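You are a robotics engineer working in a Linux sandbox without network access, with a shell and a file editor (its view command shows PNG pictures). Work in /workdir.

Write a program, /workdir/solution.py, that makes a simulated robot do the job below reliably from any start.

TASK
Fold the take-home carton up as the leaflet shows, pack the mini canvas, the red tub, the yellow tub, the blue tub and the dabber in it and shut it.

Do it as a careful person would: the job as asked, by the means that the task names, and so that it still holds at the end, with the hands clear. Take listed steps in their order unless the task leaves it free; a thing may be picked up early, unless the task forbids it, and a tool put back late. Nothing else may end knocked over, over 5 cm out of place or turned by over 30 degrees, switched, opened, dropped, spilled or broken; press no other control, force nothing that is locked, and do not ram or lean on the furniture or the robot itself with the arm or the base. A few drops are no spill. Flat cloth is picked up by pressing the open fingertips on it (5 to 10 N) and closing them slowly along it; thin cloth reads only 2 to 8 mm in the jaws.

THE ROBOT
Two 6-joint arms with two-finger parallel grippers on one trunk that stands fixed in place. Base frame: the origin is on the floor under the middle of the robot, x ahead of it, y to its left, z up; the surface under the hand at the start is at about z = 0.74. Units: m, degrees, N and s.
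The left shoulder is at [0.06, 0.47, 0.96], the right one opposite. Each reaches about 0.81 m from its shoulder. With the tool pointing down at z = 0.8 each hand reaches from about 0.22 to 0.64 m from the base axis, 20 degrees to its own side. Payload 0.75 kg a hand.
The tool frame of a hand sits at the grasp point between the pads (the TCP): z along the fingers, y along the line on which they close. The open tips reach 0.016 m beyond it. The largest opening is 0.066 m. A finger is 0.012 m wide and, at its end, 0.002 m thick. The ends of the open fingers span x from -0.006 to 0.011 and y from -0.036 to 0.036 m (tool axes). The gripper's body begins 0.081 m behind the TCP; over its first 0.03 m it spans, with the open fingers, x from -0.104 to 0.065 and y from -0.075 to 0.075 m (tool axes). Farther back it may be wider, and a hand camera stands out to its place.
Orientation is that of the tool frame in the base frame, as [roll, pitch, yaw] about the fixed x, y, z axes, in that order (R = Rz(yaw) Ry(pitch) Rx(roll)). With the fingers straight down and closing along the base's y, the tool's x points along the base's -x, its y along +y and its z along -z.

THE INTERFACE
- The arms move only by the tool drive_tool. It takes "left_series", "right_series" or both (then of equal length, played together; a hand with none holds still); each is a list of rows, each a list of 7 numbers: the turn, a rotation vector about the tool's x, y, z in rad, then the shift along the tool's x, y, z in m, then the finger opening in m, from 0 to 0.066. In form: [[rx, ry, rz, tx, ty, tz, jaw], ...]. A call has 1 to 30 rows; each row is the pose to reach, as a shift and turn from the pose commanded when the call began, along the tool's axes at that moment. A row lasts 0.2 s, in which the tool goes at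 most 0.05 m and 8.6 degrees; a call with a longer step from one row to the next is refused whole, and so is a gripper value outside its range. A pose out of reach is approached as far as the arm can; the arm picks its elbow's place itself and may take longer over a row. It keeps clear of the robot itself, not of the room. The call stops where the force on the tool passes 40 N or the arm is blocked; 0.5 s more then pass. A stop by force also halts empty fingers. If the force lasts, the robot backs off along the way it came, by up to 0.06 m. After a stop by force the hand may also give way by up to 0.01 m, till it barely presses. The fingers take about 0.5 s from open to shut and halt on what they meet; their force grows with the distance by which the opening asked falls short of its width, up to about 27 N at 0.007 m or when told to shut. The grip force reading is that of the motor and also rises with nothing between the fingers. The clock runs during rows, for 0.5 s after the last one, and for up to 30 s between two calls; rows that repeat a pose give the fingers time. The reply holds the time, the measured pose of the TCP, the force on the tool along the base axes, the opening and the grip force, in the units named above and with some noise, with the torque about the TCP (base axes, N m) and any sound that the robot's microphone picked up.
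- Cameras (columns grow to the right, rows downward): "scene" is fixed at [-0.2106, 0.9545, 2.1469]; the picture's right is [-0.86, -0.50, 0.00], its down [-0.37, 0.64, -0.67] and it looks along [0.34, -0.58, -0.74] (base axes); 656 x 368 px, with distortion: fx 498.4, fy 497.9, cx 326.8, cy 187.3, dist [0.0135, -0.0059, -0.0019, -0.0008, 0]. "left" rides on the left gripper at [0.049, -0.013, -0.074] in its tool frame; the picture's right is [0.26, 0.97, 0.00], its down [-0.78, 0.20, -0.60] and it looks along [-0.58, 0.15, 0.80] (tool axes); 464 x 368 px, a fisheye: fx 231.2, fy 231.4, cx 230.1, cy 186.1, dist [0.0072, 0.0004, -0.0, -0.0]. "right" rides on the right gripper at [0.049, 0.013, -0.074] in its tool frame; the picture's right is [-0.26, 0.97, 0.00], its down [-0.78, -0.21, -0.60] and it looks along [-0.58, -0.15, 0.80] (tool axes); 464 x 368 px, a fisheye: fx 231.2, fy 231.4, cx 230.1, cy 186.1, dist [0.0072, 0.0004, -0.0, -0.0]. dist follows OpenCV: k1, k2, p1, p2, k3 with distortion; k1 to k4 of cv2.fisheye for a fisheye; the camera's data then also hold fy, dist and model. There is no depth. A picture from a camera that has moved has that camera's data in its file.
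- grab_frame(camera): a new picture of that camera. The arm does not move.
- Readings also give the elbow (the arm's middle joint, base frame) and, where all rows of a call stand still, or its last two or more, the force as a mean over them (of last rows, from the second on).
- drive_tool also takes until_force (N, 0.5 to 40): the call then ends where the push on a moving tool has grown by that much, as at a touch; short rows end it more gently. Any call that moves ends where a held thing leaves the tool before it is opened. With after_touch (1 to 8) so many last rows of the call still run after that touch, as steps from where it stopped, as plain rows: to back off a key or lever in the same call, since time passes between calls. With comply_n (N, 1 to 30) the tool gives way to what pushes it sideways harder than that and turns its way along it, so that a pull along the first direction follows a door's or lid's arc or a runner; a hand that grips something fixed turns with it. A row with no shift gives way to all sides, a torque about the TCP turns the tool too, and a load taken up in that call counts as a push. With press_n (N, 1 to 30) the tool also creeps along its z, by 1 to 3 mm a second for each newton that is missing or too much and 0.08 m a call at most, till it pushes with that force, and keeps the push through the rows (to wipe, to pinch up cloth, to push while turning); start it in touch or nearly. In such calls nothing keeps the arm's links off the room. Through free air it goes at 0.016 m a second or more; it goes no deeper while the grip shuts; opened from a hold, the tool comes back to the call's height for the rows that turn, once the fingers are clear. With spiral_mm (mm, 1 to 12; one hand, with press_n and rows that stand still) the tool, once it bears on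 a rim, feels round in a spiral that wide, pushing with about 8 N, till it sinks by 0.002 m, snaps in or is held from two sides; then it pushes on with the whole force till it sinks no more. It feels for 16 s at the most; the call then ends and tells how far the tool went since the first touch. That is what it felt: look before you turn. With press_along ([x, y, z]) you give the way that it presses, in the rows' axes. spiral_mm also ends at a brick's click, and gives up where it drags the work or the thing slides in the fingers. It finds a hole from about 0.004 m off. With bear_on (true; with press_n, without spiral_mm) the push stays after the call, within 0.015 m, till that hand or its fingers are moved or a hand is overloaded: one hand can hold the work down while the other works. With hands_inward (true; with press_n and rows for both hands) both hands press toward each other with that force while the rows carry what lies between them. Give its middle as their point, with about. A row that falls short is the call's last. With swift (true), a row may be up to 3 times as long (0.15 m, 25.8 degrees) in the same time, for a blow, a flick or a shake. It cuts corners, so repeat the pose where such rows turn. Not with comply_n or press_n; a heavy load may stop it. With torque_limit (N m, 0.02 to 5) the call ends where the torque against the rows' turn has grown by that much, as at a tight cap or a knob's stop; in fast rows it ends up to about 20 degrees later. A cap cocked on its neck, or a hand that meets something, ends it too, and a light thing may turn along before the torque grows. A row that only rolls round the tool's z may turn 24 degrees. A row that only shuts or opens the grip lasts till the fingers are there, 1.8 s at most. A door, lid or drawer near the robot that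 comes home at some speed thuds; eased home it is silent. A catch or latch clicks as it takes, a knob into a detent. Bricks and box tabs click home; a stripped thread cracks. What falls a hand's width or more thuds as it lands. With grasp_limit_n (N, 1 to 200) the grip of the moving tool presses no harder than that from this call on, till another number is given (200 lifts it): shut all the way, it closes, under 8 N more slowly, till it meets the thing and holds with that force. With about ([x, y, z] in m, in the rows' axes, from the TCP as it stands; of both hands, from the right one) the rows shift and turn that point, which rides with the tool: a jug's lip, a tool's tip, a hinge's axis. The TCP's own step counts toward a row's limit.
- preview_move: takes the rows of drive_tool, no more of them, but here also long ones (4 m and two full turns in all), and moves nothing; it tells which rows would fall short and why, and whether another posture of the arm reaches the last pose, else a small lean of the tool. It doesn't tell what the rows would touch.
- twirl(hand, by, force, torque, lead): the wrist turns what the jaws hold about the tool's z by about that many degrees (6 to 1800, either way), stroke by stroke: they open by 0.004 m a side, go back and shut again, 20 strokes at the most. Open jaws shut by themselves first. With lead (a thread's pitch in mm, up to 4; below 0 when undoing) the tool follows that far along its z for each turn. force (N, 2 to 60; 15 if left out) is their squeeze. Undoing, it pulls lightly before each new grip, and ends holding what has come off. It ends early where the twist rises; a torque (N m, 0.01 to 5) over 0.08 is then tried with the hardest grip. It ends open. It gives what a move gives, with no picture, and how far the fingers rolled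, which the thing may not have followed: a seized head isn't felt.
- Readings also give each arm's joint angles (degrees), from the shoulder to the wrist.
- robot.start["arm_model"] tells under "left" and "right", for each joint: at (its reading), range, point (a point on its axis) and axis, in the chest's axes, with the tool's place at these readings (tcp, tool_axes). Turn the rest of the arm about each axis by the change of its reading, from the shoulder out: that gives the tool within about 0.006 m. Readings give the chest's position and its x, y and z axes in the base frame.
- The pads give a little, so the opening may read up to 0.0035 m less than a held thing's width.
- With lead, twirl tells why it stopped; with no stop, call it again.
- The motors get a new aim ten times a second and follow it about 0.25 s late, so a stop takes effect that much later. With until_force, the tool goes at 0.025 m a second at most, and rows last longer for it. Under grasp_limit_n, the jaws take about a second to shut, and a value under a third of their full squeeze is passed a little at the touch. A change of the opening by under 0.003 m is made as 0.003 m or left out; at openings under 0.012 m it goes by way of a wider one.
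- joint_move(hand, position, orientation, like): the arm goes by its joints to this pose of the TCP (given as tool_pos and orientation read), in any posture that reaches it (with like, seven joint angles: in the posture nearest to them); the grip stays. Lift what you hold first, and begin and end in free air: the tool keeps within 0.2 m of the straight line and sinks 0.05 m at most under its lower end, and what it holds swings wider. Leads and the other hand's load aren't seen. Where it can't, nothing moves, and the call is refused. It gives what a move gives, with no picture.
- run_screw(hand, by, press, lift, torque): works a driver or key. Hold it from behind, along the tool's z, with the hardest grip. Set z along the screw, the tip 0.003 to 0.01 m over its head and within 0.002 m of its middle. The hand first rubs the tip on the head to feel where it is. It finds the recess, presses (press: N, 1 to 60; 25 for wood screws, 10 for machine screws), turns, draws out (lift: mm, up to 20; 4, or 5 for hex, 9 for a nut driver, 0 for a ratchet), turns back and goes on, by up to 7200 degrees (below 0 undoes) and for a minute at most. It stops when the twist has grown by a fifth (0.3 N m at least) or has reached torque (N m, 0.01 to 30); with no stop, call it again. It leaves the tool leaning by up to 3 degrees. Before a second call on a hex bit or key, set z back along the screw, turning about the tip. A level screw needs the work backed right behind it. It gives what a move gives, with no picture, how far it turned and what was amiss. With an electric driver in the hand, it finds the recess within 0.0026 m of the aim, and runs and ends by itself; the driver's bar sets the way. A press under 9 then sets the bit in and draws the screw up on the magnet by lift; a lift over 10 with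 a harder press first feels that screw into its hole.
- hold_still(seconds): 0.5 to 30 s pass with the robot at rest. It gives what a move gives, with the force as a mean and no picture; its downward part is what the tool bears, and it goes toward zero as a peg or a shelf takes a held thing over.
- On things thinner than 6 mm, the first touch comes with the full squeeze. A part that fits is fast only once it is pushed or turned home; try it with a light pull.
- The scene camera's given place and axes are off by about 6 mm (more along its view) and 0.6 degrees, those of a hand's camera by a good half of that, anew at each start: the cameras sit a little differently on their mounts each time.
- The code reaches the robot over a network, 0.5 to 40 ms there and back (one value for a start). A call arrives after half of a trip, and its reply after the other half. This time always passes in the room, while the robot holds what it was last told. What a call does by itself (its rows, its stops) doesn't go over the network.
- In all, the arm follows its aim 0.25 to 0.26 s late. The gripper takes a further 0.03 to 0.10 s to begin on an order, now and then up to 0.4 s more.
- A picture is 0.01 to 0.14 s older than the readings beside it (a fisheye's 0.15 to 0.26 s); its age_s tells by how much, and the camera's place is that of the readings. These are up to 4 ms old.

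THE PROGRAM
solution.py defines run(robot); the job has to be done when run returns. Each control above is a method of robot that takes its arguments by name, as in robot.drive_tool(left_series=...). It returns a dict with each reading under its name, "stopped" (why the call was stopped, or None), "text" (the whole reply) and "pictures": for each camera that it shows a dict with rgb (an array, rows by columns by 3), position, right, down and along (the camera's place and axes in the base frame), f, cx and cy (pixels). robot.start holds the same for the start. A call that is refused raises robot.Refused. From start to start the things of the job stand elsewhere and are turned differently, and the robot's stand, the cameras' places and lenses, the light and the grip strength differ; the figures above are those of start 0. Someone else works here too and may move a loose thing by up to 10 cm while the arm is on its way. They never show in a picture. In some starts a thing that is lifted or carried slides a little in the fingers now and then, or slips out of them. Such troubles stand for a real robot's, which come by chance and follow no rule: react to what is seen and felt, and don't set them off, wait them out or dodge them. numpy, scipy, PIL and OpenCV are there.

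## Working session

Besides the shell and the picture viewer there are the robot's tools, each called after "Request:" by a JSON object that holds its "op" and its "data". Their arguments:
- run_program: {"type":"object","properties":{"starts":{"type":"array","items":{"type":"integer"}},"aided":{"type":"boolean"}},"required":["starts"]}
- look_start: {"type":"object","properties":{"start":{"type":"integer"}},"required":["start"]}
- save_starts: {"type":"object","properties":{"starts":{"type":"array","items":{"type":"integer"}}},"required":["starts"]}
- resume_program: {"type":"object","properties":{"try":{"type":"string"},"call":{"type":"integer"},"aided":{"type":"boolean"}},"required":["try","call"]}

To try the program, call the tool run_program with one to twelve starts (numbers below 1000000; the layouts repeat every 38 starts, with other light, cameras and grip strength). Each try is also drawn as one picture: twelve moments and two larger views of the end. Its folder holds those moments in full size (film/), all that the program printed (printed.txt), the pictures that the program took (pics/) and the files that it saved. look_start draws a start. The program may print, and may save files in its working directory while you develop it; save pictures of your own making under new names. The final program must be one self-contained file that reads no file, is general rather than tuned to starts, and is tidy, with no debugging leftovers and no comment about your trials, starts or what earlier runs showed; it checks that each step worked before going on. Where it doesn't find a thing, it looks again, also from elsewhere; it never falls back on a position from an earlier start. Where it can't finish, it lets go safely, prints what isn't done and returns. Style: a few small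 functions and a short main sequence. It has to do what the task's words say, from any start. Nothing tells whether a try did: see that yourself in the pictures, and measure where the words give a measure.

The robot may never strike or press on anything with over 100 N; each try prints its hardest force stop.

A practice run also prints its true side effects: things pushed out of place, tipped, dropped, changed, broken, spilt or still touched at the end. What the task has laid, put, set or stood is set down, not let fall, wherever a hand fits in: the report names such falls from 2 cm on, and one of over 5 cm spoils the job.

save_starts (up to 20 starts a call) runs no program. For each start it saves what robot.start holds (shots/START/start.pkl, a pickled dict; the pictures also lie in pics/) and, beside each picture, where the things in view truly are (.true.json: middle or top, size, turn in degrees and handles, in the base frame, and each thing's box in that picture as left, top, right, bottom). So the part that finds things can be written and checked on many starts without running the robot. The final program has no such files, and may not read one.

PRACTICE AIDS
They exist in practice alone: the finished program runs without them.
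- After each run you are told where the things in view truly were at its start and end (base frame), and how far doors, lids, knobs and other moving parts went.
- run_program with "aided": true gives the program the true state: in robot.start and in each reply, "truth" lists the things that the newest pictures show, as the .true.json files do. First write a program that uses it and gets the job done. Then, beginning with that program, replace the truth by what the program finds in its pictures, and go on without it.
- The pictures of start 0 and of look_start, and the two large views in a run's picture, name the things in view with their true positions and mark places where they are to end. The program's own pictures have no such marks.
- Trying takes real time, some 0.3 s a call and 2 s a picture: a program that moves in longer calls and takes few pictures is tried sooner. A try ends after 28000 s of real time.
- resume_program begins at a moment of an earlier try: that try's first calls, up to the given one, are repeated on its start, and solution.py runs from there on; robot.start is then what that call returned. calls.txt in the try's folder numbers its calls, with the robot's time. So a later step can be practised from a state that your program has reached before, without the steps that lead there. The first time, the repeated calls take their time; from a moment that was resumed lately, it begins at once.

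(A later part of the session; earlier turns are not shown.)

```bash
cd /workdir; ls; wc -l src/*; ls runs | tail -15
```

```text
__pycache__
b.sh
dev
f.sh
final.py
g.sh
old
pics
r.sh
runs
scratch
seg.sh
shots
sim
solution.py
src
start0
    70 src/01_geo.py
    64 src/02_kin.py
    91 src/03_model.py
    92 src/04_view.py
   171 src/05_track.py
    92 src/06_find.py
   292 src/07_rig.py
   201 src/08_plan.py
   505 src/09_fold.py
   167 src/10_pack.py
   214 src/11_job.py
  1959 total
072_start239
073_start235
074_start235
075_start240
075_start241
075_start242
075_start243
075_start244
075_start245
075_start246
075_start247
075_start248
075_start249
075_start271
075_start273
```

```bash
cd /workdir; cat src/09_fold.py
```

```text
# ---------------------------------------------------------------- Folding
# Each action first plans and yields its score; only if it is taken further does it move the arms. Before it touches the
# carton it tells the rig which crease angles it may leave behind.

CREASE_MOMENT = 170.
OVERBEND = dict(sideR=149, sideL=145, front=141, wingR=172, wingL=172, flap=114)


def moment(angle, rest):
    """What it takes, in N mm, to hold a crease at an angle."""
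    return CREASE_MOMENT * np.clip((angle - rest) / (14 + max(rest, 0) / 1.5), 0, 1)


def span(name):
    return SPAN[name.rstrip('LR')]


def expect(rig, name, *angles, **others):
    rig.outcomes = [{name: angle, **others} for angle in angles]


def moved(move, row, push=STILL):
    return move @ row[0], row[1], move[:3, :3] @ row[2] + push


def grip_row(st, radius, gap=0., clear=0.):
    """The fingers on both faces of a standing flap."""
    angle = st.rig.angle(st.name)
    p = (radius + clear) * way(angle)
    return st.row(0, p.real, p.imag - 1.4, gap, angle - 90)


def slide(rig, target):
    """Puts a fingertip into two opposite notches of the flat blank, and takes it over the table between them."""
    notches = {'left': ('back', -104, 54.5, 8.5, 17), 'right': ('front', 94.6, 57.7, 13, 9)}

    def row(st, out, height, force=0., tilt=0.):
        _, along, seat, dx, dy = notches[st.hand]
        k = st.along / along
        return st.row(0, seat + out * dx, height, 0, tilt, -force * np.array([0.84, 0.54 * k, 1]), k * out * dy)

    def stance(hand, k, beside=()):
        def path(st): return [moved(m, row(st, 0.5, 0)) for m in (np.eye(4), target @ inv(rig.belief.carton()))]
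        st = choose(rig, hand, notches[hand][0], path, [k * notches[hand][1]], (0, -12, -24, -34), (-30, -15, 0, 15, 30), 0.08, beside)
        before, after = (apply(T, TIP)[0] - rig.near_edge for T, _, _ in path(st))
        st.score -= 30 * (before < 0.01 and after > max(-0.01, before))
        return st, path(st)

    def dragging(st, move):
        seated = row(st, 0, -2.8, 2)
        start, end = apply(seated[0], TIP), apply(move @ seated[0], TIP)
        push = (2.5 * unit(end - start) - 3 * Z) if end[0] > rig.near_edge + 0.01 else unit(end - start)
        return [moved(np.eye(4), seated, push), moved(move, seated, push)]

    pairs = [(right, stance('left', k, rows)[0]) for k in (1, -1) for right, rows in [stance('right', k)]]
    both = max(pairs, key=lambda pair: min(st.score for st in pair))
    yield min(st.score for st in both) if max(rig.belief.angles().values()) < 25 else -np.inf
    approach(rig, {st: (row(st, 1, 0), 50) for st in both})
    rig.enter({st.hand: row(st, 1, 10) for st in both}, 0.003)
    rig.outcomes = [{}]
    rig.drive({st.hand: [row(st, 1, -2.8, 0.5), row(st, 0.5, -2.8, 1.5), row(st, 0, -2.8, 2)] for st in both})
    move = target @ inv(rig.belief.carton())
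    rig.drive({st.hand: dragging(st, move) for st in both}, 0.012, 2.5)
    rig.belief = rig.belief.placed(target)
    rocking_free = [(0.25, -1), (0.7, 4), (0.7, 8, 0, 14), (0.7, 8, 0, -8), (0.7, 12, 0, 10), (0.7, 16)]
    rig.drive({st.hand: [moved(move, row(st, *at)) for at in rocking_free] for st in both}, turn=5)


def haul(rig, moves, after):
    """Takes the carton by a standing side through some moves, after which it should lie as another belief has it."""
    def path(st):
        over = [moved(move, grip_row(st, 26)) for move in moves()]
        return [grip_row(st, 26, 30)], [grip_row(st, 26)] * 2, over, [moved(moves()[-1], grip_row(st, 26, 30, clear)) for clear in (0, 40)]

    st = max((choose(rig, hand, name, lambda st: sum(path(st), []), [along], cost=0.05, laden=True) for name in ('sideL', 'sideR')
              if rig.angle(name) > 55 for hand, along in (('right', 20), ('left', 45))), key=lambda st: st.score)
    yield st.score
    approach(rig, {st: (path(st)[0][0], 40)})
    first, grip, over, off = path(st)
    st.enter(first[0])
    rig.outcomes = [dict(tipped=True) if rig.belief.tipped else {}]
    rig.drive({st.hand: grip}, grasp_limit_n=16)
    rig.drive({st.hand: over}, 0.015, 3)
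    rig.belief = after()
    rig.drive({st.hand: off})


def carry(rig, target):
    """Draws the carton over the table."""
    def moves():
        move = target @ inv(rig.belief.carton())
        return raised(np.eye(4), 3), raised(move, 3), move

    return haul(rig, moves, lambda: rig.belief.placed(target))


def set_on_base(rig):
    """Rocks a carton that has stayed tipped back onto its base."""
    def moves():
        carton = rig.belief.carton()
        return [carton @ about(*PANELS['back'][1:3], angle) @ inv(carton) for angle in steps(0, rig.angle('back'), 10)]

    return haul(rig, moves, lambda: rig.belief.jostled(0.008).guessing(dict(tipped=False)))


def free_edge(rig, name):
    """How far a flap's free edge is from its crease, and at what angle. The front wall's is that of its lip."""
    parts = ('front', 'top', 'inner') if name == 'front' else (name,)
    edge = sum(span(part) * way(rig.angle(*parts[:k + 1])) for k, part in enumerate(parts))
    return abs(edge), np.angle(edge, deg=True)


def edge_row(st, angle, overlap=0., inward=0., up=0., down=0., back=0., lift=0., lag=0., skew=0.):
    """The outer finger against a flap's cut edge, with the tip by overlap below it. inward and up push in the axes of the flap,
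    which is short of its angle by lag."""
    edge = (free_edge(st.rig, st.name)[0] - 1.4j) * way(max(0, angle))
    push = (-inward + 1j * up) * way(angle - lag) - 1j * down
    x = edge.real + back + overlap * np.tan(np.radians(max(-12, angle - 90)))
    return st.row(1, x, edge.imag - 1.4 - overlap + lift, 62, push=np.array([push.real, -skew * push.real, push.imag]))


def swing_up(team, name, top, strength):
    """Sets the fingertip against a flap's edge, as far under it as the table allows, and takes it up. The soft arm lags behind,
    so it lifts the harder the more it lags. Tells whether the edge has stayed on the finger."""
    st, (length, start) = team.worker, np.maximum(free_edge(team.rig, name), 0)
    height = length * sind(start)

    def at(angle, inward=1., up=0., **place):
        inward *= strength * np.interp(angle, [8, 25, 45, 70, 90], [10, 8, 5.5, 2, 0] if top > 45 else [11, 11, 10, 9, 9]) * (48 / length) ** 0.5
        return edge_row(st, angle, np.interp(angle, [48, 85], [min(13, height), 13]), inward, up + moment(angle, start) / length, skew=team.skew(), **place)

    st.enter(at(start, 0, back=5, lift=4))
    down = 3.5 * (height < 8)
    team.work([at(start, 0, down=share * down, back=back) for share, back in ((0.5, 4), (1, 3))])
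    team.work([at(start, inward, down=down, back=back) for inward, back in ((0, -1), (0.7, 0), (1, 0), (1, 0))], tag='edge')
    slowly = (0.3, 0.6, 1, 1.4, 1.9, 2.5, 3.3, 4.5, 6, 8, 11, 14, 17) if top < 45 else (0.5, 1.5, 3, 5, 8) if down else (1, 4, 8)
    team.work([at(start, down=share * down) for share in (0.65, 0.3, 0) if down] + [at(start + more) for more in slowly], tag='up')
    angle, up, astray = start + slowly[-1], 0., 21 if down else max(21, 0.4 * length)
    for _ in range(12):
        miss = team.miss() / way(angle)
        if angle >= top and miss.imag < 5 or miss.real > astray:
            break
        up, lag = np.clip(up + 0.2 * miss.imag, -2, 4), np.clip(np.degrees(miss.imag / length), 0, 25)
        *_, angle = angles = np.linspace(angle, min(top, angle + np.clip(17 - 0.7 * lag, 3, 20)), 4 if top > 45 else 6)[1:]
        team.work([at(angle, up=up, lag=lag) for angle in angles], tag=f'up {angle:.0f} {up:.1f} {lag:.0f}')
    return miss.real <= astray


def lift(rig, name, hand, alongs, hold):
    """Stands a flap up with a fingertip. A flat one is first raised by friction on its cut edge, so that it stays off the table."""
    team = Team(rig, hand, name, lambda st: [edge_row(st, angle, angle / 8, 6 * cosd(angle)) for angle in (0, 45, 98)], alongs, hold,
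                tilts=(-7,), leans=(-16, -8, 0, 8, 16), cost=0.6)
    yield min(team.score, next(lay(rig, name, hand, alongs, hold))) if name == 'sideR' else team.score
    st = team.worker
    team.begin(edge_row(st, 0, back=5, lift=5), reading=28)
    for strength in (1, 1.1, 1.2):
        st.enter(edge_row(st, 0, back=8, lift=7))
        st.look(guesses=rig.outcomes or [{}], shift=0.01 if rig.outcomes else 0.004)
        length, start = free_edge(rig, name)
        top = 98 if length * sind(start) > 3.5 else 42
        expect(rig, name, max(start, 1), 10, 20, *[32, 45, 58] * (top > 45))
        if swing_up(team, name, top, strength * (1, 1.05, 0.85)[rig.tried['lift'] % 3]) and top > 45:
            rig.wait(1.5)
            return team.work([st.row(1, 12, length - 6, 62), st.row(1, length / 2, length + 14, 62), st.row(1, length + 8, length + 10, 62)])
        team.work([edge_row(st, 30, 0, 5), edge_row(st, 22, back=5), edge_row(st, 18, back=16)])


def lay(rig, name, hand, alongs, hold):
    """Presses a raised flap over with the back of the shut fingers, so far that it springs back to where it is wanted."""
    length, top = span(name), OVERBEND[name] + 3 * (name == 'flap') * min(3, rig.tried['lay'])

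    def path(st, start):
        def at(angle, load=1., back=0., lift=0.):
            tilt = np.clip((angle - 80) / 2, max(st.tilt, -12), 18)
            face = max(angle, 112 + tilt)
            p = (length - 1.4j) * way(angle) - np.interp(angle, [90, 130], [17, 9]) * way(face) + 2.2 * sind(face)
            force = load * moment(angle, start) / length / cosd(face - angle) * np.interp(angle, [125, 135], [1, 1.25])
            return st.row(-1, p.real + back, p.imag - 1.4 + lift, 0, tilt - st.tilt, force * np.array([-sind(face), 0, cosd(face)]))
        return at(start, 0, 8), [at(angle) for angle in (*steps(start, top, 11), top)], [at(0.8 * top, 0.4), at(0.58 * top, 0), at(0.52 * top, 0, 6, 25)]

    team = Team(rig, hand, name, lambda st: path(st, 50)[1], alongs, hold, tilts=(-10, 0))
    yield team.score
    team.begin(path(team.worker, rig.angle(name))[0])
    first, over, back = path(team.worker, rig.angle(name))
    team.worker.enter(first)
    ears = {ear + name[-1]: -13 for ear in ('fear', 'bear') if name.startswith('side')}
    expect(rig, name, 8, 45, 63, 83, 96, **ears)
    team.work(over, 4, tag='lay')
    rig.wait(1 if name.startswith('wing') and not rig.tried['lay'] else 3.5)
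    team.work(back, tag='off')
    team.shake_off()


def fold_ear(rig, name, hand, height=21):
    """The inner finger walks an ear round its crease. A back ear is then squeezed against its side wall, to clear the back wall's way;
    a front ear is left to spring against the front wall."""
    side, squeezes = 'side' + name[-1], 4 * (name.startswith('bear') or rig.tried['fold_ear'] > 1 and rig.angle(name) > 30)
    along = 93.3 if name.startswith('bear') else -93.3
    on = Y * np.sign(along) * (1 if name[-1] == 'R' else -1)

    def path(st):
        wall, start = rig.angle(side), rig.angle(name)
        up, out = np.array([cosd(wall), 0, sind(wall)]), np.array([sind(wall), 0, -cosd(wall)])

        def at(angle, load=1., lift=0.):
            radius, face = np.interp(angle, [0, 70, 130], [47, 39, 37]), cosd(angle) * out + sind(angle) * on
            p = (height + lift) * up + radius * (cosd(angle) * on - sind(angle) * out) + face * (1.4 + st.bulge(-1, -face, 44 - height))
            force = -load * 0.3 * moment(angle, start) / radius * (face if angle < 95 else 1.3 * on)
            return st.row(-1, p[0], p[2] - 1.4, np.clip(4 - p @ out + np.interp(angle, [70, 110], [15, 0]), 12, 66), push=force, y=p[1])

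        inside = height * up - 5 * out
        pinch = [st.row(-1, inside[0], inside[2] - 1.4, 7, y=-31 * on[1], jaw=0)] * 2 if squeezes else []
        return [at(start - 14, 0)] + [at(angle) for angle in steps(start, 135, 13)], pinch, [at(135, 0.7), at(110, 0.3), at(68, 0), at(62, 0, 35)]

    def prop(st): return 1.4 + st.bulge(1, X, 46 / cosd(st.lean)) - 47 * cosd(84)

    team = Team(rig, hand, side, lambda st: sum(path(st)[:2], []), [along], (side, [-k * along for k in (0.6, 0.35, 0.8)], prop), (0, -15, 12),
                tilts=(-15, -8, 0), leans=(-42, *LEANS, 42))
    yield team.score
    team.begin(path(team.worker)[0][0])
    around, pinch, back = path(team.worker)
    team.worker.enter(around[0])
    rig.state('enter', hand) #dev
    expect(rig, name, -8, 20, 45, 68, 88, **{side: rig.angle(side)})
    team.work(around[1:], 6, tag=name)
    for _ in range(squeezes):
        team.work(pinch, grasp_limit_n=16, tag='pinch')
        if team.arm.gap < 0.002 or team.arm.grip > 12:
            break
    rig.wait(1.5)
    team.work(back)


def crease_lip(rig):
    """Takes the lip of the half raised front wall by its faces, pushes the wall down on the table by it and bends it over."""
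    def path(st):
        def at(wall, lip, gap=0., clear=0., down=0., tilt=None):
            p = (SPAN['front'] - 2) * way(wall) + clear * way(wall + lip)
            return st.row(0, p.real, p.imag - 1.4, gap, (wall + lip - 90 if tilt is None else tilt) - st.tilt, -down * Z)
        wall, lip, end = rig.angle('front'), rig.angle('top', 'inner'), st.tilt + 90
        first = max(wall + lip, 60)
        around = [at(wall, lip, 50, clear, tilt=first - 90) for clear in (64, 0)]
        bend = [at(angle, first - angle, down=4) for angle in np.linspace(wall, 8, 5)] + [at(7, angle - 7, down=5) for angle in np.linspace(first, end, 5)]
        return (around, [at(wall, lip, tilt=first - 90)] * 2, bend,
                [at(8, 0.7 * end, down=4)] + [at(32, 0.52 * end, *off) for off in ((0, 0), (44, 0), (44, 58))])

    st = max((choose(rig, hand, 'front', lambda st: sum(path(st), []), [0], (26, 18), (0, -8, 8, -18, 18)) for hand in HANDS), key=lambda st: st.score)
    yield st.score
    approach(rig, {st: (path(st)[0][0], 10)})
    (over, first), grip, bend, off = path(st)
    st.enter(over)
    st.enter(first)
    rig.outcomes = [dict(front=front, top=top, inner=inner) for front, top, inner in ((16, 52, 2), (16, 28, 2), (16, 75, 2), (38, 52, 2), (40, 5, 2))]
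    rig.drive({st.hand: grip}, grasp_limit_n=14)
    rig.state('grip', st.hand) #dev
    rig.drive({st.hand: bend[:5]})
    rig.state('down', st.hand) #dev
    rig.drive({st.hand: bend[5:]})
    rig.state('bend', st.hand) #dev
    rig.wait(3)
    rig.drive({st.hand: off})


def raised_row(row, mm):
    return raised(row[0], mm), *row[1:]


def lip_row(st, wall, lip, overlap, tilt, gap, inward=0., down=0., back=0.):
    """The inner fingertip on the outside of what hangs on a wall (the front's lip or the lid), by overlap short of its end.
    The outer one stands by gap behind the wall; with no gap the fingers are shut."""
    top, length = (SPAN['top'], SPAN['inner']) if st.name == 'front' else (0, SPAN['lid'])
    edge, slope = SPAN[st.name] * way(wall) + top * way(wall + lip / 2) + (length - 1.4j) * way(wall + lip), max(wall + lip, 112 + tilt)
    p = edge - min(overlap, (edge.imag - 2) / max(sind(slope), 0.01)) * way(slope) + back
    gap = 0 if gap is None else np.clip(gap + (1.4 + (p * way(-wall)).imag) / sind(wall - tilt), 0, 64)
    return st.row(-1, p.real, p.imag - 1.4, gap, tilt, np.array([-inward, 0, -down]))


# Arguments of lip_row: wall, lip, overlap, tilt, gap, inward, down.
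RAISE = [(30, 20, 22, -45, None, 0.5, 0), (55, 12, 22, -45, None, 0.5, 0), (72, 10, 30, -48, None, 0.5, 0), (78, 10, 100, -50, None, 1, 0),
         (80, 10, 158, -50, None, 2, 0), (89, 10, 162, -50, None, 3, 0)]
AJAR = 66
TRAY = dict.fromkeys(('sideL', 'sideR', 'fearL', 'fearR', 'front', 'top', 'inner'), 90)
CLOSED = dict.fromkeys(('bearL', 'bearR', 'back', 'lid', 'wingL', 'wingR', 'flap'), 90)


def wall_row(st, angle, load=1., back=0.):
    """The shut fingers behind the top of the front wall."""
    top, tilt = (SPAN['front'] - 1.4j) * way(angle), np.interp(angle, [20, 45], [-41, -46])
    p = top - min(11, top.imag - 2) * way(max(angle, 112 + tilt)) + back
    force = load * moment(angle, st.rig.angle('front')) / 42 * 1j * way(max(angle, 55))
    return st.row(-1, p.real, p.imag - 1.4, 0, tilt, np.array([force.real, 0, force.imag]))


def roll_row(st, wall, lip, gap=0, jam=0., press=0., load=1., back=0., nearer=0.):
    overlap, tilt, inward, down = (np.interp(wall + lip, [100, 148, 170, 197, 215], column)
                                   for column in ([19, 19, 21, 25, 17], [-44, -56, -42, -18, -6], [1, 3, 0, 0, 1], [0, 1.5, 4, 7, 6]))
    return lip_row(st, wall, lip, overlap + nearer, tilt, gap, load * max(jam, inward), load * down + press, back)


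def roll_path(st, nearer=0.):
    """The inner finger turns the lip over and presses the ears down with it, which stands the sides up. The outer one jams them
    with the wall, so that the lip can let the ears spring back. Then the inner one rolls the lip down and hooks its edge."""
    wall, lip = max(32, st.rig.angle('front')), st.rig.angle('top', 'inner')
    hook = [st.row(-1, -29.6, z, 31, push=np.array([-1, 0, -down]), jaw=30) for z, down in ((20, 6), (10, 6), (1, 4), (0, 3))]
    if lip > 135:
        return [st.row(-1, -38, z, 62) for z in (60, 28)], [], hook
    turn = [roll_row(st, wall, lip, 30, load=0, back=back) for back in (-12j * way(wall + lip), 0)]
    turn += [roll_row(st, angle, lip + more, gap) for angle, more, gap in ((58, 8, 26), (68, 14, 18), (76, 16, 9), (80, 19, 2)) if angle > wall]
    seat = [roll_row(st, angle, lip, 0, jam, press, nearer=nearer) for angle, lip, jam, press in
            ((82, 86, 0, 0), (83, 99, 0, 2), (84, 107, 0, 4), (87, 108, 2, 4), (90, 106, 8, 4), (90, 102, 9, 2))]
    seat += [roll_row(st, 90, lip, 0, jam) for lip, jam in ((84, 10), (64, 10), (64, 10), (80, 9), (95, 6), (112, 3))]
    return turn, seat, [roll_row(st, 90, 125)] + hook


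def roll_front(rig):
    """Stands the front wall up, rolls it over the ears and squeezes it till its tabs click into their slots."""
    team = Team(rig, 'right', 'front', lambda st: sum(roll_path(st), []), [0], ('front', [0, -20, 20, -40, 40], 150), later=TRAY, leans=(-18, -8, 0, 8))
    yield team.score
    st, arm = team.worker, team.arm
    def astride(z, gap, down=0.): return st.row(0, -3.4 if gap else -5.4, z, gap, push=-down * Z)

    def squeeze(jaw, tilt=0.):
        team.work([st.row(1, 1.4, 0, max(9.6, arm.gap * 1000 - 3), tilt, -2 * Z, jaw=jaw)] * 2, grasp_limit_n=200, tag=f'jaw {jaw:.1f} {tilt}')
        return arm.gap * 1000

    team.begin(roll_path(st)[0][0])
    for more in (0, 6):
        wall, lip = rig.angle('front'), dict(top=rig.angle('top'), inner=rig.angle('inner'))
        if wall < 32 - more / 2:
            rig.drive({st.hand: [raised_row(wall_row(st, wall, 0, 45), mm) for mm in (85, 30)]}, jaws_first=True, grasp_limit_n=200)
            st.enter(wall_row(st, wall, 0, 14))
            expect(rig, 'front', 16, 30, 44, **lip)
            team.work([wall_row(st, angle) for angle in (*steps(wall, 90 + more, 10), 90 + more)], 4, tag='wall')
            rig.wait(2.5)
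            team.work([wall_row(st, 60, 0), wall_row(st, 45, 0, 15), raised_row(wall_row(st, 45, 0, 20), 50)])
            st.look(guesses=rig.outcomes, shift=0.005)
    (first, *turn), seat, hook = roll_path(st)
    st.enter(first)
    rig.outcomes = [dict(zip(('front', 'top', 'inner'), angles)) for angles in ((80, 78, 65), (60, 70, 28), (54, 60, 5), (35, 35, 2), (12, 25, 0))]
    team.work(turn, 2, tag='over')
    if team.miss().imag < -14:
        raise Upset('a finger has landed on the front wall')
    for _ in range(3):
        team.work(seat, 2, tag='over')
        if team.miss().imag > -6 or not seat:
            break
        seat = roll_path(st, 9)[1]
    team.work(hook, 2, tag='over')
    team.work([st.row(1, 1.4, 0, jaw, push=-2 * Z) for jaw in (25, 20, 16)], tag='pinch')
    while arm.gap > 0.0091 and arm.jaw > 0.002:
        squeeze(arm.jaw * 1000 - 3.1)
    if 7 < min(squeeze(jaw) for jaw in min(8.6, arm.gap * 1000) + np.array([0.4, -2.8, 0.4])) < 10.5:
        rig.outcomes.append(TRAY)
        rig.tried['squeezed'] += 1
        for tilt, jaw in itertools.product((4, 8, -3, 6), (5, 9)):
            if not rig.locked:
                squeeze(jaw, tilt)
    team.work([astride(0, 14, 2), astride(0, 24, 2), astride(4, 24), astride(50, 30), astride(85, 66)], tag='up')
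    if rig.locked:
        return
    st.look(guesses=rig.outcomes, shift=0.005)
    if rig.angle('front', 'top', 'inner') > 250:
        st.enter(astride(58, 0))
        team.work([astride(49, 0, 4)])
        bear(rig, st.hand, 30)
        team.work([astride(50, 0), astride(60, 0)])


def fold_back(rig, _):
    """Holds the back wall down and swings the tray up against it, with the shut fingers on the front wall, so that no other crease
    can give way."""
    def path(st):
        def at(angle, push=0., up=0., clear=0.):
            p, force = (17j - 195 - clear) * way(-angle) - SPAN['back'], (push + 1j * up) * way(-angle)
            return st.row(0, p.real, p.imag - 1.4, 0, push=np.array([force.real, 0, force.imag]))
        start = max(0, rig.angle('back'))
        up = [at(start, push) for push in (0, 5, 9, 9)] + [at(angle, 9, moment(angle, start) / 195) for angle in steps(start, 93, 5)]
        return at(start, clear=14), up, [at(angle, 6) for angle in steps(88, 42, 6)] + [at(40, clear=clear) for clear in (0, 14, 35)]

    team = Team(rig, 'right', 'lid', lambda st: sum(path(st)[1:], []), [0], ('lid', [0], 12), (-30, -42, -20), dict(back=90), tilts=(45, 36), leans=(0, *LEANS))
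    yield team.score
    team.begin(path(team.worker)[0])
    first, up, off = path(team.worker)
    team.worker.enter(first)
    expect(rig, 'back', 0, 12, 24, 46)
    rig.belief = rig.belief.guessing(dict(back=35))
    team.work(up, 6, tag='tray')
    rig.wait(3.5)
    team.work(off, tag='off')


def lid_path(st):
    """The shut fingers get under the lid's end, slide down to its crease as it rises, and press the back wall against its ears."""
    wall, lid = st.rig.angle('back'), st.rig.angle('lid')
    behind_flap = 22 + SPAN['flap'] * max(0, cosd(wall + lid + st.rig.angle('flap')))
    rows = [lip_row(st, wall, lid, 22, -37, None, back=back) for back in (behind_flap, 0)]
    return rows + [lip_row(st, *row) for row in RAISE if row[0] + row[1] > wall + lid + 2]


def lid_row(st, lid, down=0., inward=0., clear=0., gap=64, wall=90):
    """The inner fingertip on the lid, and the outer one behind the back wall."""
    p = 46.6 * way(wall) + (np.interp(lid, [AJAR, 90], [54, 50]) - 1.4j) * way(wall + lid) + clear * (1 + 1j)
    return st.row(-1, p.real, p.imag, gap, np.interp(lid, [38, AJAR], [-45, -37]), np.array([-inward, 0, -down]))


def swing_path(st):
    """Brings the lid over till it is ajar, with the fingers astride its crease. Only a lid that already stands up leaves them room
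    to be open from the start."""
    wall, lid = st.rig.angle('back'), max(38, st.rig.angle('lid'))
    if st.rig.angle('back', 'lid') > 84:
        rows = [lid_row(st, st.rig.angle('lid'), clear=24, wall=wall)]
        rows += [lid_row(st, lid, inward - 1, inward, wall=angle) for angle, inward in np.linspace((wall, 1), (90, 3), 5)]
    else:
        rows = lid_path(st) + [lip_row(st, 90, lid - 8, 145, -46, None, 2.5, 1)] + [lid_row(st, lid, 2.5, 2, gap=gap) for gap in (0, 64)]
    return rows + [lid_row(st, angle, 3, 1.5) for angle in np.linspace(lid, AJAR, 4)[1:]]


def before_wall(st, x, z=38, gap=0):
    return st.row(1, x, z, gap, -45)


def on_lid(st, z, down=0.):
    return st.row(1, -30, z, 0, -34, -down * Z)


def watching(st):
    """A row from which the hand's camera sees the whole front of the carton."""
    T, jaw, push = before_wall(st, 70, 90, 66)
    return shifted(T, 0.05 * T[:3, 0]), jaw, push


def tuck_row(st, lid, flap, radius=30, push=0., down=0.):
    """The back of the shut fingers on the outside of the lid's flap."""
    p = SPAN['lid'] * way(90 - lid) - 193 + 46.6j + (radius + 3.5j) * way(90 - lid - flap)
    return st.row(1, p.real, p.imag, 0, -34, np.array([-push, 0, -down]))


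def tuck(rig, front, back):
    """The right hand presses the flap in and takes it down behind the front wall, while the left one backs the carton."""
    lid, rest = rig.angle('back', 'lid') - 90, rig.angle('flap')
    front.enter(tuck_row(front, lid, rest - 22, 32))
    rig.state('first', 'right', 'left') #dev
    rig.drive({'right': [tuck_row(front, lid, *at) for at in ((rest, 32), (85, 37, 2.5), (102, 41, 4))]}, 0.012)
    rig.state('tuck', 'right', 'left', both=1) #dev
    for part in ([(max(lid, 73), 114, 36, 7, 0.5)], [(78, 112, 32, 7.5, 1), (81, 109, 30, 7.5, 2), (82, 108, 30, 6, 3)]):
        rig.arm['right'].catch_up(0.5, 1)
        rig.drive({'right': [tuck_row(front, *at) for at in part], 'left': [lid_row(back, AJAR + at[0] - lid, 3 + at[4], at[3]) for at in part]}, 0.012)
        rig.state('tuck', 'right', 'left', both=1) #dev
        if (rig.tool('right') - rig.wanted('right'))[2, 3] > 0.009:
            raise Upset('the flap has met the top of the front wall')
        rig.arm['left'].catch_up(0.5, 1)
    rig.outcomes += [CLOSED, dict(back=88, lid=82, flap=rest)]
    rig.drive({'right': [tuck_row(front, 82, 104, 30, 3, 3)] * 2, 'left': [lid_row(back, 86, 9, 3)] * 2})
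    rig.state('tuck', 'right', 'left', both=1) #dev
    rig.drive({'right': [before_wall(front, -7, 52), before_wall(front, 10, 62), watching(front)], 'left': [lid_row(back, 84, 5, push) for push in (3, 1, 0)]})
    rig.state('in', 'right', 'left') #dev


def shut(rig, _):
    """The left hand swings the lid over, while the right one backs the carton; the flap is tucked in, and the lid pressed home.
    The flap springs against the front wall, and that keeps the lid shut."""
    def look(*guesses):
        rig.belief = rig.belief.guessing(dict(back=89), 1).guessing(dict(flap=rest), 3)
        rig.check(*HANDS, guesses=guesses, shift=0.004)
        for st in (front, back):
            st.locate()

    leans = (0, -8, 8, -18, 18)
    front = choose(rig, 'right', 'front', lambda st: [before_wall(st, 2), watching(st), tuck_row(st, AJAR, 50), tuck_row(st, 83, 108, push=9)], [0], leans=leans)
    back = choose(rig, 'left', 'back', lambda st: swing_path(st) + [lid_row(st, 90, 10)], [0], leans=leans, later=CLOSED)
    yield min(front.score, back.score)
    approach(rig, {front: (before_wall(front, 16), 40), back: (swing_path(back)[0], 50)})
    (first, *rows), rest, tucked = swing_path(back), rig.angle('flap'), rig.angle('back', 'lid') > 160
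    rig.enter({'right': before_wall(front, 16), 'left': first})
    front.enter(before_wall(front, 2.5))
    rig.outcomes = [dict(back=wall, lid=lid, flap=rest) for wall, lid in ((72, 70), (52, 52), (48, 35), (44, 12))]
    for k in range(0, len(rows), 3):
        rig.drive({'left': rows[k:k + 3]})
        rig.state('swing', 'left', 'right') #dev
        if (rig.tool('left') - rig.wanted('left'))[2, 3] > 0.012:
            rig.drive({'left': [lid_row(back, 40, clear=clear) for clear in (0, 10, 40)]})
            raise Upset('the lid is blocked')
        rig.arm['left'].catch_up(0.4, 1)
    rig.drive({'right': [before_wall(front, 25)]})
    for _ in range(2):
        rig.drive({'right': [watching(front)] * 2, 'left': [lid_row(back, AJAR, down) for down in (3.5, 0.5)]})
        look(*(dict(lid=AJAR + more) for more in (-14, -7, 0, 7, 15)))
        if rig.angle('lid') > 57:
            break
        rig.arm['left'].catch_up(0.5, 1)
    mark(rig, 'ajar') #dev
    if 48 < rig.angle('lid') < 77:
        tuck(rig, front, back)
        look(dict(lid=85, flap=92), dict(lid=77, flap=85), dict(lid=80, flap=50))
        tucked = True
    if tucked and (rig.angle('lid', 'flap') > 160 or rig.angle('back', 'lid') > 174):
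        rig.drive({'left': [lid_row(back, 90, 6)], 'right': [on_lid(front, 85)]})
        rig.drive({'left': [lid_row(back, 90, 8)] * 3, 'right': [on_lid(front, *at) for at in ((58, 0), (46, 2), (44, 6))]}, 0.012)
        rig.state('home', 'left', 'right', both=1) #dev
        rig.wait(5)
        rig.drive({'right': [on_lid(front, 47), on_lid(front, 70), watching(front)]})
    rig.drive({'left': [lid_row(back, min(88, rig.angle('lid')), clear=clear) for clear in (3, 15, 45)]})
    rig.state('off', 'left') #dev
```

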